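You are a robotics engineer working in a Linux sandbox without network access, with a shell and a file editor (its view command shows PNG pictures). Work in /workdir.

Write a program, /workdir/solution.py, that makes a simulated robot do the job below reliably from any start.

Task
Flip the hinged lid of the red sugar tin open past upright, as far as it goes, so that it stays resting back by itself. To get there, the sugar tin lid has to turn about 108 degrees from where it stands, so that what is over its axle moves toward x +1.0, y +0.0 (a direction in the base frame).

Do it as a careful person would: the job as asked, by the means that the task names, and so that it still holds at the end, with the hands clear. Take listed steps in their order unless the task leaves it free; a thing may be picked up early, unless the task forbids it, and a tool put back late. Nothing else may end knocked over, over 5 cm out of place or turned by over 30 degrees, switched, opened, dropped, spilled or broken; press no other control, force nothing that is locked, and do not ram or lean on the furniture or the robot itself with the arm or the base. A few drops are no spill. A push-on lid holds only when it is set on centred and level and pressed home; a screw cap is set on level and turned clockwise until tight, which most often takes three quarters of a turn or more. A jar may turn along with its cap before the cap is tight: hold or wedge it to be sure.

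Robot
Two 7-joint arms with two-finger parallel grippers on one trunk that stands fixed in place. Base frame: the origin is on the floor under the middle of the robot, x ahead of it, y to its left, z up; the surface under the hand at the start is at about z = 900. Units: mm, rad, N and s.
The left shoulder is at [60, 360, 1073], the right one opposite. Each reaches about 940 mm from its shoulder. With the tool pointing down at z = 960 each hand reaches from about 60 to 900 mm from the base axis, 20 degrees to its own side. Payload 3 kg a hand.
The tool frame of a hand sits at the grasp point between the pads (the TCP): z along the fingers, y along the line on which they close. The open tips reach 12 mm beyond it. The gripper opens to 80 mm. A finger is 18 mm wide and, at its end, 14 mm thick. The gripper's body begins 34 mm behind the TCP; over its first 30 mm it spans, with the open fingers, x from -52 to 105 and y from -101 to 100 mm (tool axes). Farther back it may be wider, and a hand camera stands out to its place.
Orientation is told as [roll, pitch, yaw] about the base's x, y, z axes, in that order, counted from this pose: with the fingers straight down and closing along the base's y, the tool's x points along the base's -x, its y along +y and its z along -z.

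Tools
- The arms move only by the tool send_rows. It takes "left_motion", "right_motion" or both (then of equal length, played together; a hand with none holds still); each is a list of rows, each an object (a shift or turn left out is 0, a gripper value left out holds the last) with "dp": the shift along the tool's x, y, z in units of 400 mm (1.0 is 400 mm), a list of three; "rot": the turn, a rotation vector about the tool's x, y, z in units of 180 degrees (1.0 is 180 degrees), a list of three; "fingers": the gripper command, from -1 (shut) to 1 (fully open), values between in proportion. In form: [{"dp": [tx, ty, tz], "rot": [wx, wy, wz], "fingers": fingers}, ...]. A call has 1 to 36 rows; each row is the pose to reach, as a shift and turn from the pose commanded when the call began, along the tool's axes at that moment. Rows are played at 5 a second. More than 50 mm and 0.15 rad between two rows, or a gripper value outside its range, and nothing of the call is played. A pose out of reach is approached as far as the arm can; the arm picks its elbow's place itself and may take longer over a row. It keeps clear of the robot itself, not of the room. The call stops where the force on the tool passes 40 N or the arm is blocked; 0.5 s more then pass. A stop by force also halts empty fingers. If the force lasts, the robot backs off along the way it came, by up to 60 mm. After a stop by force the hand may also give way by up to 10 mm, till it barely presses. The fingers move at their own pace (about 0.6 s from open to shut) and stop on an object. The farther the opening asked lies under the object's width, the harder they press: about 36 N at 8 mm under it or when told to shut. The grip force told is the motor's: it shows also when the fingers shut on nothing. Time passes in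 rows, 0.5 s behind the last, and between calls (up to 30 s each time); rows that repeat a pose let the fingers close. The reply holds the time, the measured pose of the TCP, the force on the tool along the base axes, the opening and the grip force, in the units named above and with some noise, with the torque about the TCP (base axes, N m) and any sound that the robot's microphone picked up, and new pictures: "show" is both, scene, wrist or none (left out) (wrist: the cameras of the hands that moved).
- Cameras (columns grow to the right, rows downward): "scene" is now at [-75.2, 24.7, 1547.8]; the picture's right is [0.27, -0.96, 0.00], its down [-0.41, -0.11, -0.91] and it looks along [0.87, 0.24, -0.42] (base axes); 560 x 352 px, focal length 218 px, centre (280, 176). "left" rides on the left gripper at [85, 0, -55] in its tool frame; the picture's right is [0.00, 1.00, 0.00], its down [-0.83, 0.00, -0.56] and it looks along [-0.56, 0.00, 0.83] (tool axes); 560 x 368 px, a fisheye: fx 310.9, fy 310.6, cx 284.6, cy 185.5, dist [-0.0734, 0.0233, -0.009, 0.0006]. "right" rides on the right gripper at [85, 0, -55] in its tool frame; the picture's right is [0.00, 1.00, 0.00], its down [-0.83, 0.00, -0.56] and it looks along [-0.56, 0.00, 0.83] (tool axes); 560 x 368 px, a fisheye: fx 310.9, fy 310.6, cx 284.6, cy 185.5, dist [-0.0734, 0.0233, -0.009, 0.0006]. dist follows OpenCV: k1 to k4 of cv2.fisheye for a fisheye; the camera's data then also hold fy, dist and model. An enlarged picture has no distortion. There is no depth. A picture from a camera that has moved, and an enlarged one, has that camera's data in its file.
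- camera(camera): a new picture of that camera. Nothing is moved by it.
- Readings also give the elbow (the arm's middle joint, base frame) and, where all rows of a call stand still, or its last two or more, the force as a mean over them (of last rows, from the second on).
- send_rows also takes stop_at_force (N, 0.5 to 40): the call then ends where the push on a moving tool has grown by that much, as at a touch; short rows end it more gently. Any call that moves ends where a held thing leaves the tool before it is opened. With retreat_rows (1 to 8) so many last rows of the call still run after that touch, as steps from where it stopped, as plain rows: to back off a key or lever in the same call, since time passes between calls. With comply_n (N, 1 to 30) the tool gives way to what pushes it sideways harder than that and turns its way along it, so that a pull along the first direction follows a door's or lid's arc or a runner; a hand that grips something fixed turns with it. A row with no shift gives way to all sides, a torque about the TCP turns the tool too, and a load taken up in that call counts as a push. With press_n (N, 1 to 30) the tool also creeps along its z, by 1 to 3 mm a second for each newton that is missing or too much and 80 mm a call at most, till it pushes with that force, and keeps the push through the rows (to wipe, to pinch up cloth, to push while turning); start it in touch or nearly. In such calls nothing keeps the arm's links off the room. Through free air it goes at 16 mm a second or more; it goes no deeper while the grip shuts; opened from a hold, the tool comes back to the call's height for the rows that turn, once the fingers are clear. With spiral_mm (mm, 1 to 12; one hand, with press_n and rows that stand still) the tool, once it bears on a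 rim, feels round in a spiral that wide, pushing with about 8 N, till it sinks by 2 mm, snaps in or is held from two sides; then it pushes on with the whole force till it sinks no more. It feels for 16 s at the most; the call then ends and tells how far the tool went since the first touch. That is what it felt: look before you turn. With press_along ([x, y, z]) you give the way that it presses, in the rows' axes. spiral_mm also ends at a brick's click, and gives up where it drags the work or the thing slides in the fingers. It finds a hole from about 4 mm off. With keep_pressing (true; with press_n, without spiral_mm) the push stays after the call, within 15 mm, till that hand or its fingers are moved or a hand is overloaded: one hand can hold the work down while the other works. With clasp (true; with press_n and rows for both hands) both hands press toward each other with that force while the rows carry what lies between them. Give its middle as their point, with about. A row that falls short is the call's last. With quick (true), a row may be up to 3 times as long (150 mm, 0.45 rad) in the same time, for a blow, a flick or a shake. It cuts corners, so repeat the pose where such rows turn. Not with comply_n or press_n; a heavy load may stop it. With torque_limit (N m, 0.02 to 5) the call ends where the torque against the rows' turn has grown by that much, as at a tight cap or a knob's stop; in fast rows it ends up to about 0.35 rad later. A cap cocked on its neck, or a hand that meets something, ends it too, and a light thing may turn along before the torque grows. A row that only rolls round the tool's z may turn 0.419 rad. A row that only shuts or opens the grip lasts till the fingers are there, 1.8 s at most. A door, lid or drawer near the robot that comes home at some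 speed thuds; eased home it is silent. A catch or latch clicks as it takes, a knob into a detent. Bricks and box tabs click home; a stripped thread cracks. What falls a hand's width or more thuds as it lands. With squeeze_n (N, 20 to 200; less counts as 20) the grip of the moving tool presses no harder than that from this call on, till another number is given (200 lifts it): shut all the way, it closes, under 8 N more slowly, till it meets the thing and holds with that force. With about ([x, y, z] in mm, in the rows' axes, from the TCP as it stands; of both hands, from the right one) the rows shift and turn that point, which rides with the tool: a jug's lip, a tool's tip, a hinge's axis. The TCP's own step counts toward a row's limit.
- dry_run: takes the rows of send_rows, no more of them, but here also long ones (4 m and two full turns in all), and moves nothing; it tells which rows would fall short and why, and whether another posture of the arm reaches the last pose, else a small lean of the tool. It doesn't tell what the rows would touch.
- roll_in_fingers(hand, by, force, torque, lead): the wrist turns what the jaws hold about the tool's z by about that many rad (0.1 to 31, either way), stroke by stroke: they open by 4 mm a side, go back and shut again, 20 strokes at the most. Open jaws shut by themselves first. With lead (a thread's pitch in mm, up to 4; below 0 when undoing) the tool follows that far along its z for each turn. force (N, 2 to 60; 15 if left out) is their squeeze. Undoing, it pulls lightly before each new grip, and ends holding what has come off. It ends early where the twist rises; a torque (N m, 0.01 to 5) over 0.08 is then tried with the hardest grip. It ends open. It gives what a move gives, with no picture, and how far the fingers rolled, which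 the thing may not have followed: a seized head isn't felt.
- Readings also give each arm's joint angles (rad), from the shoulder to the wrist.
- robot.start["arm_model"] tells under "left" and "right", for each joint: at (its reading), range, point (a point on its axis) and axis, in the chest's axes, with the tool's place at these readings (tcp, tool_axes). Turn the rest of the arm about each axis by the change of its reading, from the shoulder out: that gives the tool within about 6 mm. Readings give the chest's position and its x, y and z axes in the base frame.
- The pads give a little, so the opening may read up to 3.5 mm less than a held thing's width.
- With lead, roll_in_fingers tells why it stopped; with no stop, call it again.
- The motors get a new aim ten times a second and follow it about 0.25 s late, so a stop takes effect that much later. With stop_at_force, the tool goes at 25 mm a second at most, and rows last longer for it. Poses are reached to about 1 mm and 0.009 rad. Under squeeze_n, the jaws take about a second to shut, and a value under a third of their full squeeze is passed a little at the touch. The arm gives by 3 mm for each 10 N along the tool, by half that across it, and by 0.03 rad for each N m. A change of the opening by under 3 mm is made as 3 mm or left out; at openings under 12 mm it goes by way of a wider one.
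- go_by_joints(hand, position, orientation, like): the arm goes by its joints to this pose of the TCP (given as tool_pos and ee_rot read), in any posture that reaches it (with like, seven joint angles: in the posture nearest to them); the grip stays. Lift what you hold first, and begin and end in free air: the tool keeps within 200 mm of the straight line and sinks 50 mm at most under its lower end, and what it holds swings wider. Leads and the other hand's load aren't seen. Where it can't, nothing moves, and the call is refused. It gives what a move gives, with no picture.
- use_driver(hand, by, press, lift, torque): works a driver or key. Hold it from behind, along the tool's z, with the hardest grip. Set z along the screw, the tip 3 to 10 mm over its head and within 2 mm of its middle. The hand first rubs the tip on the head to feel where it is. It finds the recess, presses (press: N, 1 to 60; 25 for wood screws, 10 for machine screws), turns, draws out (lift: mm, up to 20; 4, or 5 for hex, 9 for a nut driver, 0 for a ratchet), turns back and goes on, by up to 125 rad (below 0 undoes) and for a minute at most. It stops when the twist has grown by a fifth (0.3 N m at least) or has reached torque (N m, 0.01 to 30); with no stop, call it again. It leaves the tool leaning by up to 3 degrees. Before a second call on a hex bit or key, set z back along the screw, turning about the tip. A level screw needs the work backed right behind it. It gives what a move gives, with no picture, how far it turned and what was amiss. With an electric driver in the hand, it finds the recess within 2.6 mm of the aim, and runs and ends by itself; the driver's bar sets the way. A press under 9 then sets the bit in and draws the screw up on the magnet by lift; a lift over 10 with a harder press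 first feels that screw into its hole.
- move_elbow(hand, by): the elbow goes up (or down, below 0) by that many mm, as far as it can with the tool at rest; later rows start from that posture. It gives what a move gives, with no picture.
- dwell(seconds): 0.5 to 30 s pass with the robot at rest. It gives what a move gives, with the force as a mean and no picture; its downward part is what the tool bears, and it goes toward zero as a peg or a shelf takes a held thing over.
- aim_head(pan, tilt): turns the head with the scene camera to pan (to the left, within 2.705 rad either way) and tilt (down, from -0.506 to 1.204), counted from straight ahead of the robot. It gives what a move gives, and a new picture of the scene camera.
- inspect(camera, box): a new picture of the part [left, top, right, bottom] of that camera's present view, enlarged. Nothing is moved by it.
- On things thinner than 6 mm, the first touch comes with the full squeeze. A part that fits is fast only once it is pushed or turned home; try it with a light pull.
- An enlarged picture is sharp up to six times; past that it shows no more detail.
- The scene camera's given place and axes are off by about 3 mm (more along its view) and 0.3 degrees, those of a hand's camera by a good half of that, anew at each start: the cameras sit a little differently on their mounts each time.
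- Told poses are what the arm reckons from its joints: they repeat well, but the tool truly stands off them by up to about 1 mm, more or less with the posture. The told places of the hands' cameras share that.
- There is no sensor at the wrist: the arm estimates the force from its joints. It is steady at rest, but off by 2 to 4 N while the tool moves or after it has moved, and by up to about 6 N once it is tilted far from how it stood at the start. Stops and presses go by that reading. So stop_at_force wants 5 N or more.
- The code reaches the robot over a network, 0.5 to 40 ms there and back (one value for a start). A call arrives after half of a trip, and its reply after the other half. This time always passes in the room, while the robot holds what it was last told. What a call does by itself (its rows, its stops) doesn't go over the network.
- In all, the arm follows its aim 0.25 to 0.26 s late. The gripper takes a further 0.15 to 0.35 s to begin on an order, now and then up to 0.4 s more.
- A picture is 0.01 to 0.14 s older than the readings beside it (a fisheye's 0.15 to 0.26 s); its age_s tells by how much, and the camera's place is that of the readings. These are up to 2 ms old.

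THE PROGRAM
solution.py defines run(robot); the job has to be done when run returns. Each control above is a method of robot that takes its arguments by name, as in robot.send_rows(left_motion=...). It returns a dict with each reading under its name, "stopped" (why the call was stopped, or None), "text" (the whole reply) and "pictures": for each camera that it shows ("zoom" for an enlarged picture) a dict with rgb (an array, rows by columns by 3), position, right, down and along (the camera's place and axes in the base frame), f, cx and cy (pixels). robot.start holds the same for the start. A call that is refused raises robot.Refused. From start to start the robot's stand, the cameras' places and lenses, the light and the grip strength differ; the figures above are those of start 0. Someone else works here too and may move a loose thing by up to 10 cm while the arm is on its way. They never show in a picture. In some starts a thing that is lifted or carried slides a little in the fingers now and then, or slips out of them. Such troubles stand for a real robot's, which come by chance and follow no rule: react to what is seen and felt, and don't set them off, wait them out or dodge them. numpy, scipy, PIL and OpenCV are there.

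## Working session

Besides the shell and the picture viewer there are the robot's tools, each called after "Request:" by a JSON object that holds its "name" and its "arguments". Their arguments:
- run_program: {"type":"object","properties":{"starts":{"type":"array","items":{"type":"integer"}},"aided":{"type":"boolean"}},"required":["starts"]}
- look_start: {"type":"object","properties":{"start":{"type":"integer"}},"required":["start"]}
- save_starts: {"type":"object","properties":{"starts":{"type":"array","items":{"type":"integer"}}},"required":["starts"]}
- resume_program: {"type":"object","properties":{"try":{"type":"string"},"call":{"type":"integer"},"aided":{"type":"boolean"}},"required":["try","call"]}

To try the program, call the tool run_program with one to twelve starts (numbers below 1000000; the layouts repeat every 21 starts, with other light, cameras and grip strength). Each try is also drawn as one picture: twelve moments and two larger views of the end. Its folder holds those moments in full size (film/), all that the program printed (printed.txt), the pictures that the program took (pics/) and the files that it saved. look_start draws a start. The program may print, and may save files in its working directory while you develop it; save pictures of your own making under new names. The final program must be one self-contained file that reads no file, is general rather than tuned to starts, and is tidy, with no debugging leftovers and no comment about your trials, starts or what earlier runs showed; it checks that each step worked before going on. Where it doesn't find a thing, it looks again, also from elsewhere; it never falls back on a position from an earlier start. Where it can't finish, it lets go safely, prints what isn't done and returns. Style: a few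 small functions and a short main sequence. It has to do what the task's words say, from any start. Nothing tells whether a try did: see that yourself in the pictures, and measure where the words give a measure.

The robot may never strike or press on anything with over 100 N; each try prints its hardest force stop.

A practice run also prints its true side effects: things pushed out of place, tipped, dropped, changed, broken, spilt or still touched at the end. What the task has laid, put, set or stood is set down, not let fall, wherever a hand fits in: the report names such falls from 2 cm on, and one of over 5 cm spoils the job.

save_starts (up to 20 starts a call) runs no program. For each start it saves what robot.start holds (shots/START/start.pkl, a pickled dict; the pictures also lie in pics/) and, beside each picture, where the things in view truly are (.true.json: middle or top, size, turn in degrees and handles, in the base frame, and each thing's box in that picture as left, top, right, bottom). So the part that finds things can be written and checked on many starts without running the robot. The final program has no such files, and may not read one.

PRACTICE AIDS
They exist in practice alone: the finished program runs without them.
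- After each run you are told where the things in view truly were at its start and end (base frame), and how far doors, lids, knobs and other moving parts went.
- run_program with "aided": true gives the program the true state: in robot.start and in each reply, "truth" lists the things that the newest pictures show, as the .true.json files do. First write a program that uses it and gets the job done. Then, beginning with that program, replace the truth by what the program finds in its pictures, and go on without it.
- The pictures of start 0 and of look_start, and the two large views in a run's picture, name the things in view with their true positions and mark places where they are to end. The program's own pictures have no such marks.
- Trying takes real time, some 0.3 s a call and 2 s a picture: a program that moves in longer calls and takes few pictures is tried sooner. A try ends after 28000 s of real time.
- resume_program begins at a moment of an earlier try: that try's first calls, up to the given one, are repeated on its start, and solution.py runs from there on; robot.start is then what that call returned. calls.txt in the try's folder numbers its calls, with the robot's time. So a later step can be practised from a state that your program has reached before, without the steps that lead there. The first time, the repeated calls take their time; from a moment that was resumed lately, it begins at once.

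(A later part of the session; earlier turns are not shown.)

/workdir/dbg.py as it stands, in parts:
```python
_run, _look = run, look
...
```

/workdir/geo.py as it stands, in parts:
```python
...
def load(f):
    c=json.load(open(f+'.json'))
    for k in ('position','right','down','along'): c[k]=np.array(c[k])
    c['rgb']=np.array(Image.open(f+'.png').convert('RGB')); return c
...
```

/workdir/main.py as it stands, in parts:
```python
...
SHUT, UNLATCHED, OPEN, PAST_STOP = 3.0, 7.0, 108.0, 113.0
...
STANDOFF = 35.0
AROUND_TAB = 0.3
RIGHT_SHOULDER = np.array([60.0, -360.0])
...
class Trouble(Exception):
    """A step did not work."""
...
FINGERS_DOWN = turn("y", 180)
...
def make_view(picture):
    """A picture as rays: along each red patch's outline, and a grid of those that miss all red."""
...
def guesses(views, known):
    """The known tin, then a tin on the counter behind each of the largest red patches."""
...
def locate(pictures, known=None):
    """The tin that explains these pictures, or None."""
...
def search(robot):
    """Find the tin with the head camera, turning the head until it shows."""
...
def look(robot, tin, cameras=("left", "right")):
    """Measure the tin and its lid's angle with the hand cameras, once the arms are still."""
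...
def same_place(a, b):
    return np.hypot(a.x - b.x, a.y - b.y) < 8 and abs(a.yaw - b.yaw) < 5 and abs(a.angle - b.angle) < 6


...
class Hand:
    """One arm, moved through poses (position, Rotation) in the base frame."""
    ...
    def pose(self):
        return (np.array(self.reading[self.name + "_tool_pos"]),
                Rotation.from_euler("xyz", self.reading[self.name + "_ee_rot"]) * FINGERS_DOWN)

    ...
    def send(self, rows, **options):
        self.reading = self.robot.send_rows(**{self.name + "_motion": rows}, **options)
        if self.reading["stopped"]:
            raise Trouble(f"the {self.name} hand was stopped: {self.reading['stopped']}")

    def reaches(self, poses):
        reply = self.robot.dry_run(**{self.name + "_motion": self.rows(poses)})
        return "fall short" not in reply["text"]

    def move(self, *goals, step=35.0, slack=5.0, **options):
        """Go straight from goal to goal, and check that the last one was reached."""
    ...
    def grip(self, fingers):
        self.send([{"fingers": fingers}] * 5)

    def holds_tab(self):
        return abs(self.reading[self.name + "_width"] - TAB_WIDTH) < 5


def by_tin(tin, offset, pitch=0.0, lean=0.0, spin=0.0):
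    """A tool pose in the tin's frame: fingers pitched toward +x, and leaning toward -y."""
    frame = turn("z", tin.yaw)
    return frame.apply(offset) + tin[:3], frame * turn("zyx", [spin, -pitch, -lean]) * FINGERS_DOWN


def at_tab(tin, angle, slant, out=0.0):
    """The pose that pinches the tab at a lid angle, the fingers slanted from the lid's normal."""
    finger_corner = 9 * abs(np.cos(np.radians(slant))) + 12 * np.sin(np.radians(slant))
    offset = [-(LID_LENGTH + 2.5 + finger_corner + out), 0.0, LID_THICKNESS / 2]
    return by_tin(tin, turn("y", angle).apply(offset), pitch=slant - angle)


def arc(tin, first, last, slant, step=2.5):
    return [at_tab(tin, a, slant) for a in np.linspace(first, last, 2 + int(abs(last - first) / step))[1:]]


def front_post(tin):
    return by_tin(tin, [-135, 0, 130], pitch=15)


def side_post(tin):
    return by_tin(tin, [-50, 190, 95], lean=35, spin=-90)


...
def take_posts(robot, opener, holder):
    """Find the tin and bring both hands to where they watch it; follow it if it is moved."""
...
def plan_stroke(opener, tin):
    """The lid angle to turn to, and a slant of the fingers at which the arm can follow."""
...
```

```bash
cd /workdir && cat main.py && echo ------- && cat dbg.py
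```

```text
"""Flip the hinged lid of the red sugar tin open as far as it goes.

The tin is light and loose, and its lid has a catch and a stiff hinge. The right
hand pinches the lid's tab and turns with the lid in a few strokes. The left hand
pins the tin down at the hinge until the catch lets go, and otherwise watches from
the side. Lengths are in mm, angles in degrees.
"""
from collections import namedtuple

import cv2
import numpy as np
from scipy.optimize import least_squares
from scipy.spatial.transform import Rotation

# The tin's frame lies in the middle of the hinge: x away from the tab, y along the hinge.
# tilt turns the whole tin about the hinge, angle only the lid, both in the opening sense.
Tin = namedtuple("Tin", "x y z yaw tilt angle")
View = namedtuple("View", "eye focal outlines not_red")

HINGE_HEIGHT = 1022.0
LID_LENGTH, LID_THICKNESS, TAB_WIDTH = 102.0, 6.0, 28.0
SHUT, UNLATCHED, OPEN, PAST_STOP = 3.0, 7.0, 108.0, 113.0
STROKE = 40.0
STANDOFF = 35.0
AROUND_TAB = 0.3
RIGHT_SHOULDER = np.array([60.0, -360.0])
HEAD_AIMS = [(0.0, 0.7), (0.5, 0.7), (-0.5, 0.7), (0.0, 1.0), (0.0, 0.4)]


class Trouble(Exception):
    """A step did not work."""


def turn(axes, angles):
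    return Rotation.from_euler(axes, angles, degrees=True)


def rounded_slab(back, front, half_width, bottom, top, radius):
    arc = [(radius * (1 - np.cos(a)), half_width - radius * (1 - np.sin(a)))
           for a in np.radians([0, 30, 60, 90])]
    return np.array([(x, side * y, z) for inset, y in arc for x in (back - inset, front + inset)
                     for side in (-1, 1) for z in (bottom, top)])


BODY = rounded_slab(-1.0, -101.5, 50.4, -119.0, -3.5, 14.0)
LID = rounded_slab(-1.5, -100.8, 50.3, 0.2, 5.6, 1.5)
FINGERS_DOWN = turn("y", 180)


# ---------------------------------------------------------------- seeing

def red_mask(rgb):
    """Red pixels, with the edge put where the redness has fallen to half."""
    r, g, b = cv2.GaussianBlur(rgb.astype(np.float32), (0, 0), 0.7).transpose(2, 0, 1)
    redness = r - np.maximum(g, b)
    core = ((redness > np.maximum(0.3 * r, 14)) & (np.abs(g - b) < redness / 3)).astype(np.uint8)
    near = np.ones((5, 5), np.uint8)
    strong = redness > 0.5 * cv2.dilate(redness, np.ones((7, 7), np.uint8))
    return cv2.erode(core, near) | (cv2.dilate(core, near) & strong)


def rays(picture, pixels):
    focal = [picture["f"], picture.get("fy", picture["f"])]
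    flat = (pixels + 0.5 - [picture["cx"], picture["cy"]]) / focal
    if picture.get("model") == "fisheye":
        flat = cv2.fisheye.undistortPoints(flat[None], np.eye(3), np.array(picture["dist"]))[0]
    out = flat @ np.array([picture["right"], picture["down"]]) + picture["along"]
    return out / np.linalg.norm(out, axis=1, keepdims=True)


def make_view(picture):
    """A picture as rays: along each red patch's outline, and a grid of those that miss all red."""
    mask = red_mask(picture["rgb"])
    height, width = mask.shape
    contours = cv2.findContours(mask, cv2.RETR_EXTERNAL, cv2.CHAIN_APPROX_NONE)[0]
    outlines = []
    for contour in sorted(contours, key=cv2.contourArea, reverse=True):
        pixels = contour[::2, 0]
        pixels = pixels[((pixels > 2) & (pixels < [width - 3, height - 3])).all(axis=1)]
        if len(pixels) > 25:
            outlines.append(rays(picture, pixels))
    not_red = 5 * np.argwhere(mask[::5, ::5] == 0)[:, ::-1]
    return View(np.array(picture["position"]), picture["f"], outlines, rays(picture, not_red))


def beyond_outline(tin, view, directions):
    """By how many pixels each ray passes outside the tin (negative inside)."""
    distances = []
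    for part, angle in ((BODY, tin.tilt), (LID, tin.tilt + tin.angle)):
        corners = turn("yz", [angle, tin.yaw]).apply(part) + tin[:3] - view.eye
        middle = corners.mean(axis=0)
        depth, across, along = np.linalg.svd([middle])[2] @ corners.T
        flat = np.column_stack([across / depth, along / depth]).astype(np.float32)
        hull = corners[cv2.convexHull(flat, returnPoints=False).ravel()]
        normals = np.cross(hull, np.roll(hull, 1, axis=0))
        normals *= (-np.sign(normals @ middle) / np.linalg.norm(normals, axis=1))[:, None]
        distances.append((directions @ normals.T).max(axis=1))
    return np.min(distances, axis=0) * view.focal


def fit(guess, views):
    """Move a guessed tin onto the red outlines. Returns a score up to 1, and the tin.

    Each camera may sit a little off its told place, so its offset is fitted too.
    """
    edges = [np.vstack(view.outlines) for view in views]

    def unpack(values):
        offsets = values[6:].reshape(-1, 3)
        return Tin(*values[:6]), [v._replace(eye=v.eye + o) for v, o in zip(views, offsets)]

    def errors(values, scale):
        tin, shifted = unpack(values)
        pixels = np.concatenate([beyond_outline(tin, v, edge) for v, edge in zip(shifted, edges)])
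        priors = np.r_[values[6:], tin.z - HINGE_HEIGHT, tin.tilt, 20 * min(tin.angle, 0)]
        return np.r_[np.tanh(pixels / scale), priors / 2]

    values = np.r_[guess, np.zeros(3 * len(views))]
    for scale in (12.0, 4.0, 1.5):
        values = least_squares(errors, values, args=(scale,), ftol=1e-3, max_nfev=25).x
    tin, shifted = unpack(values)
    scores = []
    for view, edge in zip(shifted, edges):
        matched = np.sum(np.abs(beyond_outline(tin, view, edge)) < 1.5)
        not_red = np.sum(beyond_outline(tin, view, view.not_red) < -1.5)
        scores.append(matched / (len(view.outlines[0]) + not_red))
    return np.mean(scores), tin._replace(angle=max(tin.angle, 0.0))


def guesses(views, known):
    """The known tin, then a tin on the counter behind each of the largest red patches."""
    if known:
        yield known
    for view in views:
        for outline in view.outlines[:2]:
            ray = outline.mean(axis=0)
            if ray[2] < -0.2:
                middle = view.eye + ray * (HINGE_HEIGHT - 55 - view.eye[2]) / ray[2]
                yield Tin(middle[0] + 50, middle[1], HINGE_HEIGHT, 0.0, 0.0, 0.0)


def locate(pictures, known=None):
    """The tin that explains these pictures, or None."""
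    views = [make_view(picture) for picture in pictures]
    if all(view.outlines for view in views):
        for guess in guesses(views, known):
            score, tin = max(fit(guess._replace(angle=angle), views)
                             for angle in {guess.angle, 0.0, 35.0, 70.0, 105.0})
            if score > 0.5:
                return tin
    return None


def search(robot):
    """Find the tin with the head camera, turning the head until it shows."""
    for pan, tilt in HEAD_AIMS:
        robot.aim_head(pan=pan, tilt=tilt)
        tin = locate([robot.camera(camera="scene")["pictures"]["scene"]])
        if tin:
            return tin
    raise Trouble("the red tin is not to be seen")


def look(robot, tin, cameras=("left", "right")):
    """Measure the tin and its lid's angle with the hand cameras, once the arms are still."""
    robot.dwell(seconds=0.5)
    seen = locate([robot.camera(camera=name)["pictures"][name] for name in cameras], tin)
    if not seen:
        raise Trouble("the hand cameras do not show the tin standing where it was")
    return seen


def same_place(a, b):
    return np.hypot(a.x - b.x, a.y - b.y) < 8 and abs(a.yaw - b.yaw) < 5 and abs(a.angle - b.angle) < 6


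# ---------------------------------------------------------------- moving

class Hand:
    """One arm, moved through poses (position, Rotation) in the base frame."""

    def __init__(self, robot, name):
        self.robot, self.name, self.reading = robot, name, robot.start

    def pose(self):
        return (np.array(self.reading[self.name + "_tool_pos"]),
                Rotation.from_euler("xyz", self.reading[self.name + "_ee_rot"]) * FINGERS_DOWN)

    def rows(self, poses):
        position, rotation = self.pose()
        return [{"dp": (rotation.inv().apply(p - position) / 400).tolist(),
                 "rot": ((rotation.inv() * r).as_rotvec() / np.pi).tolist()} for p, r in poses]

    def send(self, rows, **options):
        self.reading = self.robot.send_rows(**{self.name + "_motion": rows}, **options)
        if self.reading["stopped"]:
            raise Trouble(f"the {self.name} hand was stopped: {self.reading['stopped']}")

    def reaches(self, poses):
        reply = self.robot.dry_run(**{self.name + "_motion": self.rows(poses)})
        return "fall short" not in reply["text"]

    def move(self, *goals, step=35.0, slack=5.0, **options):
        """Go straight from goal to goal, and check that the last one was reached."""
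        path = [self.pose()]
        for position, rotation in goals:
            start, facing = path[-1]
            swing = (facing.inv() * rotation).as_rotvec()
            count = 1 + int(max(np.linalg.norm(position - start) / step, np.linalg.norm(swing) / 0.11))
            path += [(start + part * (position - start), facing * Rotation.from_rotvec(part * swing))
                     for part in np.arange(1, count + 1) / count]
        for first in range(1, len(path), 36):
            poses = path[first:first + 36]
            self.send(self.rows(poses), **options)
            position, rotation = self.pose()
            if (np.linalg.norm(position - poses[-1][0]) > slack
                    or (rotation.inv() * poses[-1][1]).magnitude() > 0.06):
                raise Trouble(f"the {self.name} hand fell short of its goal")

    def grip(self, fingers):
        self.send([{"fingers": fingers}] * 5)

    def holds_tab(self):
        return abs(self.reading[self.name + "_width"] - TAB_WIDTH) < 5


def by_tin(tin, offset, pitch=0.0, lean=0.0, spin=0.0):
    """A tool pose in the tin's frame: fingers pitched toward +x, and leaning toward -y."""
    frame = turn("z", tin.yaw)
    return frame.apply(offset) + tin[:3], frame * turn("zyx", [spin, -pitch, -lean]) * FINGERS_DOWN


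def at_tab(tin, angle, slant, out=0.0):
    """The pose that pinches the tab at a lid angle, the fingers slanted from the lid's normal."""
    finger_corner = 9 * abs(np.cos(np.radians(slant))) + 12 * np.sin(np.radians(slant))
    offset = [-(LID_LENGTH + 2.5 + finger_corner + out), 0.0, LID_THICKNESS / 2]
    return by_tin(tin, turn("y", angle).apply(offset), pitch=slant - angle)


def arc(tin, first, last, slant, step=2.5):
    return [at_tab(tin, a, slant) for a in np.linspace(first, last, 2 + int(abs(last - first) / step))[1:]]


def front_post(tin):
    return by_tin(tin, [-135, 0, 130], pitch=15)


def side_post(tin):
    return by_tin(tin, [-50, 190, 95], lean=35, spin=-90)


# ---------------------------------------------------------------- the steps

def take_posts(robot, opener, holder):
    """Find the tin and bring both hands to where they watch it; follow it if it is moved."""
    tin = search(robot)
    for _ in range(4):
        position, rotation = side_post(tin)
        under_cupboards = np.minimum(position, [holder.pose()[0][0], np.inf, np.inf])
        holder.move((under_cupboards, rotation), (position, rotation))
        opener.move(front_post(tin))
        aimed, tin = tin, look(robot, tin)
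        if np.hypot(tin.x - aimed.x, tin.y - aimed.y) < 30:
            return tin
    raise Trouble("the tin does not stay in one place")


def plan_stroke(opener, tin):
    """The lid angle to turn to, and a slant of the fingers at which the arm can follow."""
    left_over = PAST_STOP - tin.angle
    last = tin.angle + left_over / np.ceil(left_over / STROKE)
    if tin.angle < SHUT:
        slant = np.interp(tin.x, [500, 750], [32, 54])
    else:
        reach = np.linalg.norm(at_tab(tin, last, 90)[0][:2] - RIGHT_SHOULDER)
        slant = last + np.interp(reach, [650, 830], [0, 38])
    for change in (0, -8, 8, -16, 16):
        way = [at_tab(tin, tin.angle, slant + change, STANDOFF)]
        if opener.reaches(way + arc(tin, tin.angle, last, slant + change, step=10)):
            return last, slant + change
    raise Trouble("the arm cannot follow the lid from here")


def pinch_tab(robot, opener, tin, slant):
    """Close in on the tab, making sure that the tin has stayed, and pinch it."""
    opener.move(at_tab(tin, tin.angle, slant, STANDOFF))
    seen = look(robot, tin)
    if not same_place(seen, tin):
        raise Trouble("the tin has been moved")
    opener.move(at_tab(seen, seen.angle, slant, STANDOFF / 2), at_tab(seen, seen.angle, slant),
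                step=8, stop_at_force=10)
    opener.grip(-1)
    if not opener.holds_tab():
        raise Trouble("the fingers missed the tab")
    return seen


def free_catch(robot, opener, holder, tin, slant):
    """Pin the tin down over its hinge and lift the pinched tab until the catch has let go."""
    def over_hinge(aside, up):
        return by_tin(tin, [3, aside, up], pitch=min(slant - 50, 0), lean=15, spin=-180)

    holder.grip(-1)
    holder.move(over_hinge(150, 70), over_hinge(15, 50))
    holder.move(over_hinge(15, 28), step=8)
    down = holder.pose()[1].inv().apply([0, 0, -1])
    holder.send([{}] * 10, press_n=25, press_along=down.tolist(), keep_pressing=True)
    if abs(holder.pose()[0][2] - tin.z - 20) > 7 or holder.reading["left_wrist_force"][2] < 15:
        raise Trouble("the left hand does not bear on the hinge")
    opener.move(*arc(tin, tin.angle, UNLATCHED, slant, step=0.7))
    if not opener.holds_tab() or look(robot, tin._replace(angle=UNLATCHED), ["right"]).angle < SHUT:
        opener.move(at_tab(tin, 0, slant), step=2)
        raise Trouble("the catch did not let go")
    holder.move(over_hinge(15, 55), step=8, slack=20)
    holder.move(over_hinge(150, 70), side_post(tin))
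    holder.grip(1)
    return tin._replace(angle=UNLATCHED)


def stroke(robot, opener, holder, tin):
    """Pinch the tab, turn the lid part of its way, let go and measure where it rests."""
    last, slant = plan_stroke(opener, tin)
    tin = pinch_tab(robot, opener, tin, slant)
    if tin.angle < SHUT:
        tin = free_catch(robot, opener, holder, tin, slant)
    opener.move(*arc(tin, tin.angle, last, slant), slack=8)
    seen = look(robot, tin._replace(angle=last))
    opener.grip(AROUND_TAB)
    opener.move(at_tab(tin, last, slant, STANDOFF), step=10)
    return seen


def let_go(opener, holder, tin):
    """Open both hands and draw them away from wherever they are, the holding hand last."""
    for hand, fingers, post in ((opener, AROUND_TAB, front_post), (holder, 1, side_post)):
        try:
            if hand is opener:
                hand.grip(fingers)
            if tin:
                position, rotation = hand.pose()
                outward = position - tin[:3]
                position = position + STANDOFF * outward / np.linalg.norm(outward)
                hand.move((position, rotation), step=10, slack=20)
                hand.move(post(tin))
            hand.grip(fingers)
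        except (Trouble, hand.robot.Refused) as trouble:
            print("While drawing back:", trouble)


def run(robot):
    opener, holder = Hand(robot, "right"), Hand(robot, "left")
    tin = None
    for _ in range(5):
        try:
            opener.grip(AROUND_TAB)
            tin = take_posts(robot, opener, holder)
            for _ in range(6):
                if tin.angle < OPEN:
                    tin = stroke(robot, opener, holder, tin)
            opener.move(front_post(tin))
            tin = look(robot, tin)
            if tin.angle >= OPEN:
                print(f"Done: the lid rests open at {tin.angle:.0f} degrees.")
                return
            raise Trouble(f"the lid rests at only {tin.angle:.0f} degrees")
        except (Trouble, robot.Refused) as trouble:
            print("Trouble:", trouble)
            let_go(opener, holder, tin)
    print("Not done: the lid of the sugar tin is not fully open.")
-------

_run, _look = run, look
class _Spy:
    def __init__(s, r): s.r, s.start, s.Refused, s.T, s.st = r, r.start, r.Refused, {}, r.start
    def __getattr__(s, n):
        def f(**k):
            o = getattr(s.r, n)(**k)
            if 'time' in o and 'right_tool_pos' in o: s.st = o
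            if n == 'camera': s.T.update({t['name']: t for t in o.get('truth', [])})
            extra = [x for x in o['text'].split('\n') if not x.startswith(('left_', 'right_', 'chest', 'head', 'time', 'every row')) and 'allow a turn' not in x]
            if extra and n != 'camera': print('  [%s]' % n, extra)
            return o
        return f
def look(robot, tin, cameras=("left", "right")):
    try: t = _look(robot, tin, cameras)
    except Trouble: t = None
    l, b, st = robot.T.get('sugar tin lid'), robot.T.get('sugar tin', {}), robot.st
    msg = 't%.0f est %s' % (st['time'], t and np.round(t, 1).tolist())
    if l: msg += ' true %s %s yaw %s tilt %s' % ([int(x) for x in l['pivot']], l['now'], b.get('yaw'), b.get('tilt'))
    print(msg, 'F', np.round(st['right_wrist_force']).astype(int).tolist(), 'w', st['right_width'], round(st['right_finger_force']), 'q7', st['right_joint angles'][6])
    if t is None: raise Trouble("the hand cameras do not show the tin standing where it was")
    return t
def run(robot): _run(_Spy(robot))
```

```bash
cd /workdir && ls; cat t2.py; echo -----; cat t3.py; echo ----; cat show.py; ls runs; nproc
```

```text
cal.py
dbg.py
ex1.py
ex2.py
ex3.py
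ex4.py
ex5.py
ex6.py
geo.py
lib.py
main.py
mont.py
pics
runs
shots
show.py
solution.py
start0
t1.py
t2.py
t3.py
tab.py
import pickle,json,time,numpy as np,main as M
from geo import load
for i in range(40):
    s=pickle.load(open(f'shots/{i}/start.pkl','rb'))
    piv=[t for t in json.load(open(f'shots/{i}/pics/000_scene.true.json'))['things'] if t['name']=='sugar tin lid'][0]['pivot']
    out=[]
    for cams in (['scene'],['left','right']):
        t0=time.time(); t=M.locate([s['pictures'][c] for c in cams])
        out.append('None' if t is None else str((np.array(t)-[*piv,0,0]).round(1))+' %.1fs'%(time.time()-t0))
    print(i,*out)
P='runs/010_start0/pics/'
for a,b,tr in [(13,14,[651,0,1022,0,0]),(19,20,[651,0,1022,0,0]),(None,42,[652,0,1022,0,3.8]),(None,47,[651,0,1022,0,9.2]),(64,65,[651,-1,1022,0,40.3]),(78,79,[652,-1,1022,0,78.4]),(92,93,[654,-1,1022,0,109.9])]:
    pics=([load(P+'%03d_left'%a)] if a else [])+[load(P+'%03d_right'%b)]
    for k in (M.Tin(*(np.array(tr)+[5,5,0,3,10])),None):
        t0=time.time();t=M.locate(pics,k); print(a,b,None if t is None else (np.array(t)-tr).round(1),'%.1fs'%(time.time()-t0))
-----
import sys,time,numpy as np,main as M
from show import looks
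from geo import load
np.set_printoptions(suppress=True,linewidth=200)
E=[]
for run in sys.argv[1:]:
    for k,(g,t,_) in enumerate(looks(run)):
        views=[M.make_view(load(f)) for f in g]; t0=time.time()
        guess=M.Tin(*(np.array(t)+[4,-4,0,2,0,0]))._replace(tilt=0,z=1022)
        R=sorted((M.fit(guess._replace(angle=a),views) for a in {t.angle+3,0.,35.,70.,105.}),reverse=True)
        e=np.array(R[0][1])-t; E.append(e)
        other=[round(float(s),2) for s,x in R if abs(x.angle-R[0][1].angle)>5][:1]
        print(run[-10:],k,len(g),'ang',t.angle,'tilt',t.tilt,'err',e.round(1),'score %.2f'%R[0][0],other,'%.1fs'%(time.time()-t0))
print(np.mean(E,0).round(1),np.std(E,0).round(1),np.abs(E).max(0).round(1))
----
import sys,glob,re,numpy as np,cv2,main as M
from geo import load,project
from PIL import Image
def draw(c,t):
    v=M.make_view(c); im=c['rgb'].copy()
    for o in v.outlines:
        r=M.beyond_outline(t,v,o); uv=project(c,v.eye+o*100)
        for (u,w),e in zip(uv.astype(int),r): cv2.circle(im,(u,w),1,(0,255,0) if abs(e)<1.2 else (255,255,0) if e>0 else (0,160,255),-1)
    return im
def looks(run):
    fs=sorted(glob.glob(run+'/pics/*_left.png')+glob.glob(run+'/pics/*_right.png')); fs=[f[:-4] for f in fs if '/000_' not in f]
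    groups=[];cur=[]
    for f in fs:
        cur.append(f)
        if f.endswith('right'): groups.append(cur);cur=[]
    lines=[l for l in open(run+'/printed.txt') if re.match(r't\d+ est',l)]
    out=[]
    for g,l in zip(groups,lines):
        m=re.search(r'true \[(.*?)\] (\S+) yaw (\S+) tilt (\S+)',l)
        if m and m[3]!='None': out.append((g,M.Tin(*eval(m[1]),float(m[3])+90,float(m[4]),float(m[2])),float(m[4])))
    return out
if __name__=='__main__':
    ims=[]
    for a in sys.argv[1:]:
        run,k=a.split(':'); g,t,_=looks('runs/'+run)[int(k)]
        ims+=[draw(load(f),t)[:,90:470] for f in g]
    while len(ims)%4: ims.append(ims[0]*0)
    Image.fromarray(np.vstack([np.hstack(ims[i:i+4]) for i in range(0,len(ims),4)])).save('pics/a.png')
003_start0
004_start0
005_start0
006_start0
007_start0
008_start0
009_start0
010_start0
011_start1
011_start2
011_start3
2
```

```bash
cd /workdir && cat runs/011_start1/printed.txt; cat runs/011_start2/printed.txt; cat runs/011_start1/calls.txt | cut -c1-160 | head -80
```

```text
t10 est [599.9, -48.6, 1021.4, 0.6, 0.0] true [601, -50, 1022] -0.0 yaw -90.0 tilt 0 F [-1, -1, 1] w 52.0 0 q7 0.682
t14 est [601.1, -46.0, 1022.7, 2.4, 0.0] true [601, -50, 1022] -0.0 yaw -90.0 tilt 0 F [-2, -1, 0] w 52.0 0 q7 1.398
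t32 est [601.9, -48.0, 1023.2, 0.9, 3.0] true [601, -49, 1022] 6.5 yaw -89.0 tilt 0 F [2, -2, 0] w 27.5 24 q7 1.086
  [send_rows] ['heard: click']
Trouble: the catch did not let go
  [send_rows] ['right hand out of reach, approached as far as the arm can: row 4 (row 4: the arm would meet the other arm; short by 3.0 mm and 0.017 rad)']
While drawing back: the right hand fell short of its goal
t52 est [602.3, -42.6, 1029.6, 2.8, 39.0] true [603, -44, 1022] -0.0 yaw -87.0 tilt 0 F [-2, -1, 0] w 51.7 0 q7 0.682
t54 est [603.1, -40.7, 1030.0, 4.4, 28.9] true [603, -44, 1022] -0.0 yaw -87.0 tilt 0 F [-2, -1, 0] w 51.7 0 q7 0.949
Trouble: the tin has been moved
t70 est [602.3, -42.4, 1021.3, 3.1, 0.0] true [603, -44, 1022] -0.0 yaw -87.0 tilt 0 F [-1, -1, 0] w 51.7 0 q7 0.651
t73 est [603.0, -40.7, 1022.5, 4.4, 0.0] true [603, -44, 1022] -0.0 yaw -87.0 tilt 0 F [-2, -1, 1] w 51.7 0 q7 1.463
t91 est [604.0, -41.7, 1023.3, 3.4, 5.5] true [603, -42, 1022] 6.3 yaw -86.0 tilt 0 F [2, -1, 0] w 27.5 25 q7 1.096
t104 est [601.7, -39.8, 1021.3, 4.3, 36.6] true [602, -41, 1022] 37.2 yaw -86.0 tilt 0 F [-1, -2, 0] w 27.5 24 q7 0.541
t110 est [601.7, -39.4, 1021.6, 4.9, 37.0] true [602, -41, 1022] 37.2 yaw -86.0 tilt 0 F [-1, -1, 0] w 52.6 0 q7 0.911
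t120 est [603.6, -38.5, 1021.3, 4.5, 71.9] true [604, -40, 1022] 74.2 yaw -86.0 tilt 0 F [-2, -1, 2] w 27.5 24 q7 0.524
t126 est [603.3, -38.2, 1021.4, 4.9, 74.2] true [604, -40, 1022] 74.3 yaw -86.0 tilt 0 F [-1, 0, 0] w 51.5 0 q7 0.607
t133 est [604.9, -36.6, 1021.0, 5.3, 88.6] true [606, -39, 1022] 91.6 yaw -86.0 tilt 0 F [0, -2, 4] w 27.5 24 q7 0.525
t139 est [605.1, -38.1, 1021.0, 6.1, 92.9] true [606, -39, 1022] 91.6 yaw -86.0 tilt 0 F [-1, -2, 0] w 51.5 0 q7 0.691
t147 est [606.2, -36.7, 1021.4, 5.7, 112.1] true [608, -37, 1022] 110.0 yaw -85.0 tilt 1 F [-1, -2, 4] w 27.4 24 q7 0.517
t154 est [605.5, -37.0, 1021.8, 5.3, 108.6] true [607, -38, 1022] 109.3 yaw -85.0 tilt 0 F [0, -1, 0] w 52.4 0 q7 0.517
Done: the lid rests open at 109 degrees.
t11 est [601.1, -0.0, 1021.4, 0.0, 0.0] true [601, 0, 1022] -0.0 yaw -90.0 tilt 0 F [0, 0, 1] w 51.9 0 q7 0.815
t14 est [600.7, -0.4, 1022.4, -0.3, 0.5] true [601, 0, 1022] -0.0 yaw -90.0 tilt 0 F [2, -1, 1] w 51.9 0 q7 1.667
t32 est [600.7, 0.4, 1022.5, -0.1, 6.0] true [601, 0, 1022] 5.8 yaw -90.0 tilt 0 F [7, 0, -1] w 27.6 26 q7 1.363
t45 est [599.5, -0.9, 1022.7, -0.8, 36.7] true [600, -1, 1022] 36.9 yaw -91.0 tilt 0 F [0, 0, 0] w 27.6 26 q7 0.733
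t51 est [599.6, -0.5, 1022.0, -0.7, 37.0] true [600, -1, 1022] 36.8 yaw -91.0 tilt 0 F [1, -2, 1] w 51.6 0 q7 1.199
t60 est [602.4, -1.6, 1022.3, -2.0, 70.8] true [603, -1, 1022] 73.3 yaw -91.0 tilt 0 F [0, 1, 1] w 27.6 26 q7 0.717
t67 est [602.8, -0.9, 1021.9, -1.3, 73.4] true [603, -1, 1022] 73.3 yaw -91.0 tilt 0 F [1, -1, 1] w 52.5 0 q7 0.86
t74 est [604.0, -1.2, 1021.5, -1.1, 90.1] true [604, -1, 1022] 90.7 yaw -91.0 tilt 0 F [1, 0, 4] w 27.6 26 q7 0.712
t81 est [603.2, -1.2, 1022.2, -1.3, 91.1] true [604, -1, 1022] 90.7 yaw -91.0 tilt 0 F [2, -2, 0] w 52.5 0 q7 0.955
t89 est [604.2, -1.9, 1023.3, -1.3, 112.3] true [606, -2, 1022] 110.0 yaw -91.0 tilt 1 F [0, 2, 4] w 27.6 26 q7 0.726
t96 est [603.5, -1.1, 1022.1, -1.1, 108.9] true [603, -2, 1022] 109.4 yaw -91.0 tilt 0 F [0, -1, 0] w 52.5 0 q7 0.812
Done: the lid rests open at 109 degrees.
1 1.9 s send_rows
2 3.0 s aim_head
3 3.0 s camera
4 7.2 s send_rows
5 9.5 s send_rows
6 10.5 s dwell
7 10.5 s camera
8 10.5 s camera
9 11.0 s dry_run
10 12.6 s send_rows
11 13.6 s dwell
12 13.6 s camera
13 13.6 s camera
14 16.1 s send_rows
15 18.0 s send_rows
16 20.3 s send_rows
17 24.4 s send_rows
18 25.6 s send_rows
19 28.1 s send_rows
20 30.8 s send_rows
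21 31.8 s dwell
22 31.8 s camera
23 34.0 s send_rows
24 36.5 s send_rows
25 37.8 s send_rows
26 39.1 s send_rows
27 40.5 s send_rows
28 44.0 s send_rows
29 46.1 s send_rows
30 47.6 s send_rows
31 48.6 s aim_head
32 48.6 s camera
33 49.8 s send_rows
34 50.5 s send_rows
35 51.5 s dwell
36 51.5 s camera
37 51.5 s camera
38 52.1 s dry_run
39 53.4 s send_rows
40 54.4 s dwell
41 54.4 s camera
42 54.4 s camera
43 56.4 s send_rows
44 57.8 s send_rows
45 59.1 s send_rows
46 60.6 s send_rows
47 61.9 s send_rows
48 62.8 s send_rows
49 64.3 s send_rows
50 65.8 s send_rows
51 66.8 s aim_head
52 66.8 s camera
53 68.0 s send_rows
54 68.8 s send_rows
55 69.8 s dwell
56 69.8 s camera
57 69.8 s camera
58 70.3 s dry_run
59 71.8 s send_rows
60 72.8 s dwell
61 72.8 s camera
62 72.8 s camera
63 75.3 s send_rows
64 77.4 s send_rows
65 79.8 s send_rows
66 84.1 s send_rows
67 85.2 s send_rows
68 87.7 s send_rows
69 90.4 s send_rows
70 91.4 s dwell
71 91.4 s camera
72 93.1 s send_rows
73 97.5 s send_rows
74 99.8 s send_rows
75 102.9 s send_rows
76 103.9 s dwell
77 103.9 s camera
78 103.9 s camera
79 106.4 s send_rows
80 107.7 s send_rows
```

```bash
cd /workdir && cp main.py main_v2.py && python - <<'EOF'
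s=open('main.py').read()
s=s.replace('''SHUT, UNLATCHED, OPEN, PAST_STOP = 3.0, 7.0, 108.0, 113.0
STROKE = 40.0
''','''NEARLY_SHUT, OPEN, PAST_STOP = 12.0, 108.0, 113.0
CATCH_TURN, STROKE = 7.0, 44.0
''')
s=s.replace('''    """Move a guessed tin onto the red outlines. Returns a score up to 1, and the tin.
''','''    """Move a guessed tin onto the red outlines. Returns a score (about 1 is good) and the tin.
''')
a=s.index('def locate('); b=s.index('def search(')
s=s[:a]+'''def locate(pictures, known=None):
    """The tin that best explains these pictures, or None."""
    views = [make_view(picture) for picture in pictures]
    best = (0.4, None)
    if all(view.outlines for view in views):
        for guess in guesses(views, known):
            fits = [fit(guess._replace(angle=angle), views) for angle in {guess.angle, 0, 35, 70, 105}]
            best = max(best, *fits, key=lambda result: result[0])
            if best[0] > 0.7:
                break
    return best[1]


'''+s[b:]
a=s.index('def look('); b=s.index('def same_place(')
s=s[:a]+'''def look(robot, tin):
    """Measure the tin and its lid's angle with the hand cameras, once the arms are still."""
    robot.dwell(seconds=0.5)
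    seen = locate([robot.camera(camera=name)["pictures"][name] for name in ("left", "right")], tin)
    if not seen or abs(seen.tilt) > 4:
        raise Trouble("the hand cameras do not show the tin standing on the counter")
    return seen


'''+s[b:]
a=s.index('def plan_stroke(')
s=s[:a]+'''def plan_stroke(opener, tin):
    """The lid angle to turn to, and a slant of the fingers at which the arm can follow."""
    left_over = PAST_STOP - tin.angle
    last = tin.angle + left_over / np.ceil(left_over / STROKE)
    if tin.angle < NEARLY_SHUT:
        slant = tin.angle + np.interp(tin.x, [500, 750], [32, 54])
    else:
        reach = np.linalg.norm(at_tab(tin, last, 90)[0][:2] - RIGHT_SHOULDER)
        slant = last + np.interp(reach, [650, 830], [0, 38])
    for change in (0, -8, 8, -16, 16):
        way = [at_tab(tin, tin.angle, slant + change, STANDOFF)]
        if opener.reaches(way + arc(tin, tin.angle, last, slant + change, step=10)):
            return last, slant + change
    raise Trouble("the arm cannot follow the lid from here")


def pinch_tab(robot, opener, tin, slant):
    """Close in on the tab, making sure that the tin has stayed, and pinch it."""
    opener.move(at_tab(tin, tin.angle, slant, STANDOFF))
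    seen = look(robot, tin)
    if not same_place(seen, tin):
        raise Trouble("the tin has been moved")
    opener.move(at_tab(seen, seen.angle, slant, STANDOFF / 2), at_tab(seen, seen.angle, slant),
                step=8, stop_at_force=10)
    opener.grip(-1)
    if not opener.holds_tab():
        raise Trouble("the fingers missed the tab")
    return seen


def free_catch(robot, opener, holder, tin, slant):
    """Pin the tin down over its hinge and lift the pinched tab until the catch has let go."""
    def over_hinge(aside, up):
        return by_tin(tin, [3, aside, up], pitch=min(slant - tin.angle - 50, 0), lean=15, spin=-180)

    holder.grip(-1)
    holder.move(over_hinge(150, 70), over_hinge(15, 50))
    holder.move(over_hinge(15, 28), step=8)
    down = holder.pose()[1].inv().apply([0, 0, -1])
    holder.send([{}] * 10, press_n=25, press_along=down.tolist(), keep_pressing=True)
    if abs(holder.pose()[0][2] - tin.z - 20) > 7 or holder.reading["left_wrist_force"][2] < 15:
        raise Trouble("the left hand does not bear on the hinge")
    freed = tin._replace(angle=tin.angle + CATCH_TURN)
    opener.move(*arc(tin, tin.angle, freed.angle, slant, step=0.7))
    holder.move(over_hinge(15, 55), step=8, slack=20)
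    holder.move(over_hinge(150, 70), side_post(tin))
    holder.grip(1)
    if look(robot, freed).angle < CATCH_TURN / 2 or not opener.holds_tab():
        raise Trouble("the catch did not let go")
    return freed.angle


def turn_back(opener, tin, slant):
    """Undo a stroke, so that a tin that has come along with its lid stands on the counter again."""
    turned = (at_tab(tin, tin.angle, slant)[1].inv() * opener.pose()[1]).magnitude()
    opener.move(*arc(tin, tin.angle + np.degrees(turned), tin.angle, slant), slack=15)


def stroke(robot, opener, holder, tin):
    """Pinch the tab, turn the lid part of its way, measure where it is and let go."""
    last, slant = plan_stroke(opener, tin)
    tin = pinch_tab(robot, opener, tin, slant)
    try:
        first = free_catch(robot, opener, holder, tin, slant) if tin.angle < NEARLY_SHUT else tin.angle
        opener.move(*arc(tin, first, last, slant), slack=8)
        seen = look(robot, tin._replace(angle=last))
    except Trouble:
        if opener.holds_tab():
            turn_back(opener, tin, slant)
        raise
    opener.grip(AROUND_TAB)
    opener.move(at_tab(tin, last, slant, STANDOFF), step=10)
    return seen


def open_lid(robot, opener, holder, tin):
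    """Turn the lid stroke by stroke, and see that it stays at its stop with the hands clear."""
    for _ in range(5):
        if tin.angle < OPEN:
            tin = stroke(robot, opener, holder, tin)
    opener.move(front_post(tin))
    angle = look(robot, tin).angle
    if angle < OPEN:
        raise Trouble(f"the lid rests at only {angle:.0f} degrees")
    return angle


def withdraw(hand, tin):
    """Draw a hand straight away from the hinge, then back toward the robot, out of the view."""
    try:
        hand.grip(AROUND_TAB if hand.name == "right" else -1)
        position, rotation = hand.pose()
        if tin:
            outward = (position - tin[:3]) / np.linalg.norm(position - tin[:3])
            hand.move((position + STANDOFF * outward, rotation), step=10, slack=20)
        hand.move((REST[hand.name], FINGERS_DOWN))
    except (Trouble, hand.robot.Refused) as trouble:
        print("While drawing back:", trouble)


def run(robot):
    opener, holder = Hand(robot, "right"), Hand(robot, "left")
    for _ in range(5):
        tin = None
        try:
            tin = take_posts(robot, opener, holder)
            angle = open_lid(robot, opener, holder, tin)
            print(f"Done: the lid rests open at {angle:.0f} degrees.")
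            return
        except (Trouble, robot.Refused) as trouble:
            print("Trouble:", trouble)
            withdraw(holder, tin)
            withdraw(opener, tin)
    print("Not done: the lid of the sugar tin is not fully open.")
'''
s=s.replace('''RIGHT_SHOULDER = np.array([60.0, -360.0])
''','''RIGHT_SHOULDER = np.array([60.0, -360.0])
REST = {"left": np.array([400.0, 300.0, 1220.0]), "right": np.array([400.0, -300.0, 1220.0])}
''')
s=s.replace('''    tin = search(robot)
    for _ in range(4):
''','''    tin = search(robot)
    opener.grip(AROUND_TAB)
    holder.grip(1)
    for _ in range(4):
''')
open('main.py','w').write(s)
d=open('dbg.py').read()
d=d.replace('def look(robot, tin, cameras=("left", "right")):\n    try: t = _look(robot, tin, cameras)','_fit, SC = fit, []\ndef fit(g, v):\n    r = _fit(g, v); SC.append(r); return r\ndef look(robot, tin):\n    SC.clear()\n    try: t = _look(robot, tin)')
d=d.replace("    print(msg, 'F'","    if SC:\n        R = sorted(SC, key=lambda r: -r[0]); alt = [(round(float(s), 2), round(x.angle)) for s, x in R if abs(x.angle - R[0][1].angle) > 4][:1]\n        msg += ' sc %.2f n%d alt %s' % (R[0][0], len(R), alt)\n    print(msg, 'F'")
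open('dbg.py','w').write(d)
EOF
cat > t2.py <<'EOF'
import pickle,json,time,sys,numpy as np,main as M
np.set_printoptions(suppress=True,linewidth=200)
_fit=M.fit; SC=[]
def fit(g,v):
    r=_fit(g,v); SC.append(r); return r
M.fit=fit
for i in map(int,sys.argv[1:]):
    s=pickle.load(open(f'shots/{i}/start.pkl','rb'))
    piv=[t for t in json.load(open(f'shots/{i}/pics/000_scene.true.json'))['things'] if t['name']=='sugar tin lid'][0]['pivot']
    SC.clear(); t0=time.time(); t=M.locate([s['pictures']['scene']])
    print(i,'None' if t is None else (np.array(t)-[*piv,0,0,0]).round(1),'%.1fs'%(time.time()-t0),'n',len(SC),'best %.2f'%max([r[0] for r in SC]+[0]))
EOF
python t2.py $(seq 0 39)
```

```text
0 [-0.5  0.8 -0.9  0.5 -1.1  0. ] 0.2s n 4 best 1.00
1 [12.4  1.7 -0.9  0.1 -0.9  0. ] 0.3s n 4 best 0.95
2 [10.4  7.1 -0.  -0.5 -0.  35.5] 0.2s n 4 best 0.96
3 [-3.9 -0.9 -1.6  1.3 -1.5  0. ] 0.2s n 4 best 0.99
4 [ 9.  -3.7 -0.3 -0.2 -0.2 36.5] 0.2s n 4 best 0.97
5 [ 5.9 -1.2 -0.9  0.9 -1.   0. ] 0.2s n 4 best 0.98
6 [ 7.3  5.3 -0.9  0.3 -0.6  0.5] 0.2s n 4 best 0.98
7 [ 5.5 -4.  -0.1 -1.4 -0.  35.4] 0.3s n 4 best 0.96
8 [ 7.5 -1.3 -1.1  0.5 -1.5  0. ] 0.2s n 4 best 0.96
9 [ 5.3 -2.8 -0.1 -0.9 -0.2 34.5] 0.2s n 4 best 0.98
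10 [15.  -0.8 -1.1 -1.3 -1.3  0. ] 0.2s n 4 best 0.98
11 [ 2.1 -1.  -0.9 -0.3 -1.1  0. ] 0.2s n 4 best 0.97
12 [ 7.8 -0.2 -1.2 -0.7 -1.1  0. ] 0.2s n 4 best 0.97
13 [ 8.5  8.9 -1.2 -0.1 -0.9  0. ] 0.3s n 4 best 0.97
14 [ 2.6 -4.3 -0.5 -1.  -0.4 36.8] 0.2s n 4 best 0.98
15 [11.3 -2.4 -0.4  0.3 -0.5  0.2] 0.2s n 4 best 0.99
16 [13.1 -3.6 -1.2 -1.1 -1.4  0. ] 0.2s n 4 best 0.96
17 [ 8.7  9.7 -0.9 -0.1 -0.8  2. ] 0.2s n 4 best 0.98
18 [11.6 -3.1 -0.8 -0.8 -1.   0. ] 0.2s n 4 best 0.97
19 [ 6.7 -0.8 -1.   0.3 -1.   0. ] 0.2s n 4 best 0.99
20 [ 7.1  0.8 -1.3 -0.2 -1.5  0. ] 0.2s n 4 best 1.00
21 [11.  -3.2 -1.3 -0.1 -1.3  0. ] 0.2s n 4 best 0.97
22 [ 8.9  2.4 -1.  -0.2 -1.1  0. ] 0.2s n 4 best 0.95
23 [ 7.9  1.1 -0.8 -1.  -0.9  1.8] 0.2s n 4 best 0.97
24 [17.  -6.  -0.8 -0.4 -0.8  0. ] 0.2s n 4 best 0.98
25 [ 8.4 -2.8 -0.9  0.5 -1.3  0. ] 0.2s n 4 best 0.97
26 [ 0.8  0.8 -0.4  0.6 -0.3 37. ] 0.2s n 4 best 0.96
27 [ 3.3 -1.  -1.2 -0.1 -1.1  0. ] 0.3s n 4 best 0.97
28 [ 8.3  7.4 -0.8  0.5 -0.7  4.3] 0.2s n 4 best 0.99
29 [12.8  3.5 -1.2 -1.8 -1.3  0. ] 0.2s n 4 best 0.98
30 [ 4.6 -4.5 -0.2 -0.7 -0.3 33.7] 0.2s n 4 best 0.97
31 [ 4.9 -4.4 -0.1 -0.3 -0.1 34.9] 0.2s n 4 best 0.98
32 [-6.6  6.2 -1.4  0.7 -1.9  0. ] 0.2s n 4 best 0.97
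33 [ 2.  -2.6 -1.3  0.  -1.3  0. ] 0.2s n 4 best 0.97
34 [12.5 -2.4 -0.  -0.9 -0.  38. ] 0.3s n 4 best 0.98
35 [ 3.2 -2.9 -0.4 -1.1 -0.4 35.7] 0.2s n 4 best 0.96
36 [ 5.9 -0.4 -1.2  0.5 -1.3  0. ] 0.2s n 4 best 0.96
37 [ 5.1 -1.7 -0.2 -0.  -0.2 36.1] 0.2s n 4 best 0.96
38 [ 7.3  3.1 -1.1 -0.1 -1.2  1.1] 0.2s n 4 best 0.95
39 [11.  -1.6 -0.3 -0.  -0.2 36.4] 0.2s n 4 best 0.97
```

```bash
cd /workdir && cat main.py dbg.py > solution.py && python -c "import solution"
```

```text
(no output)
```

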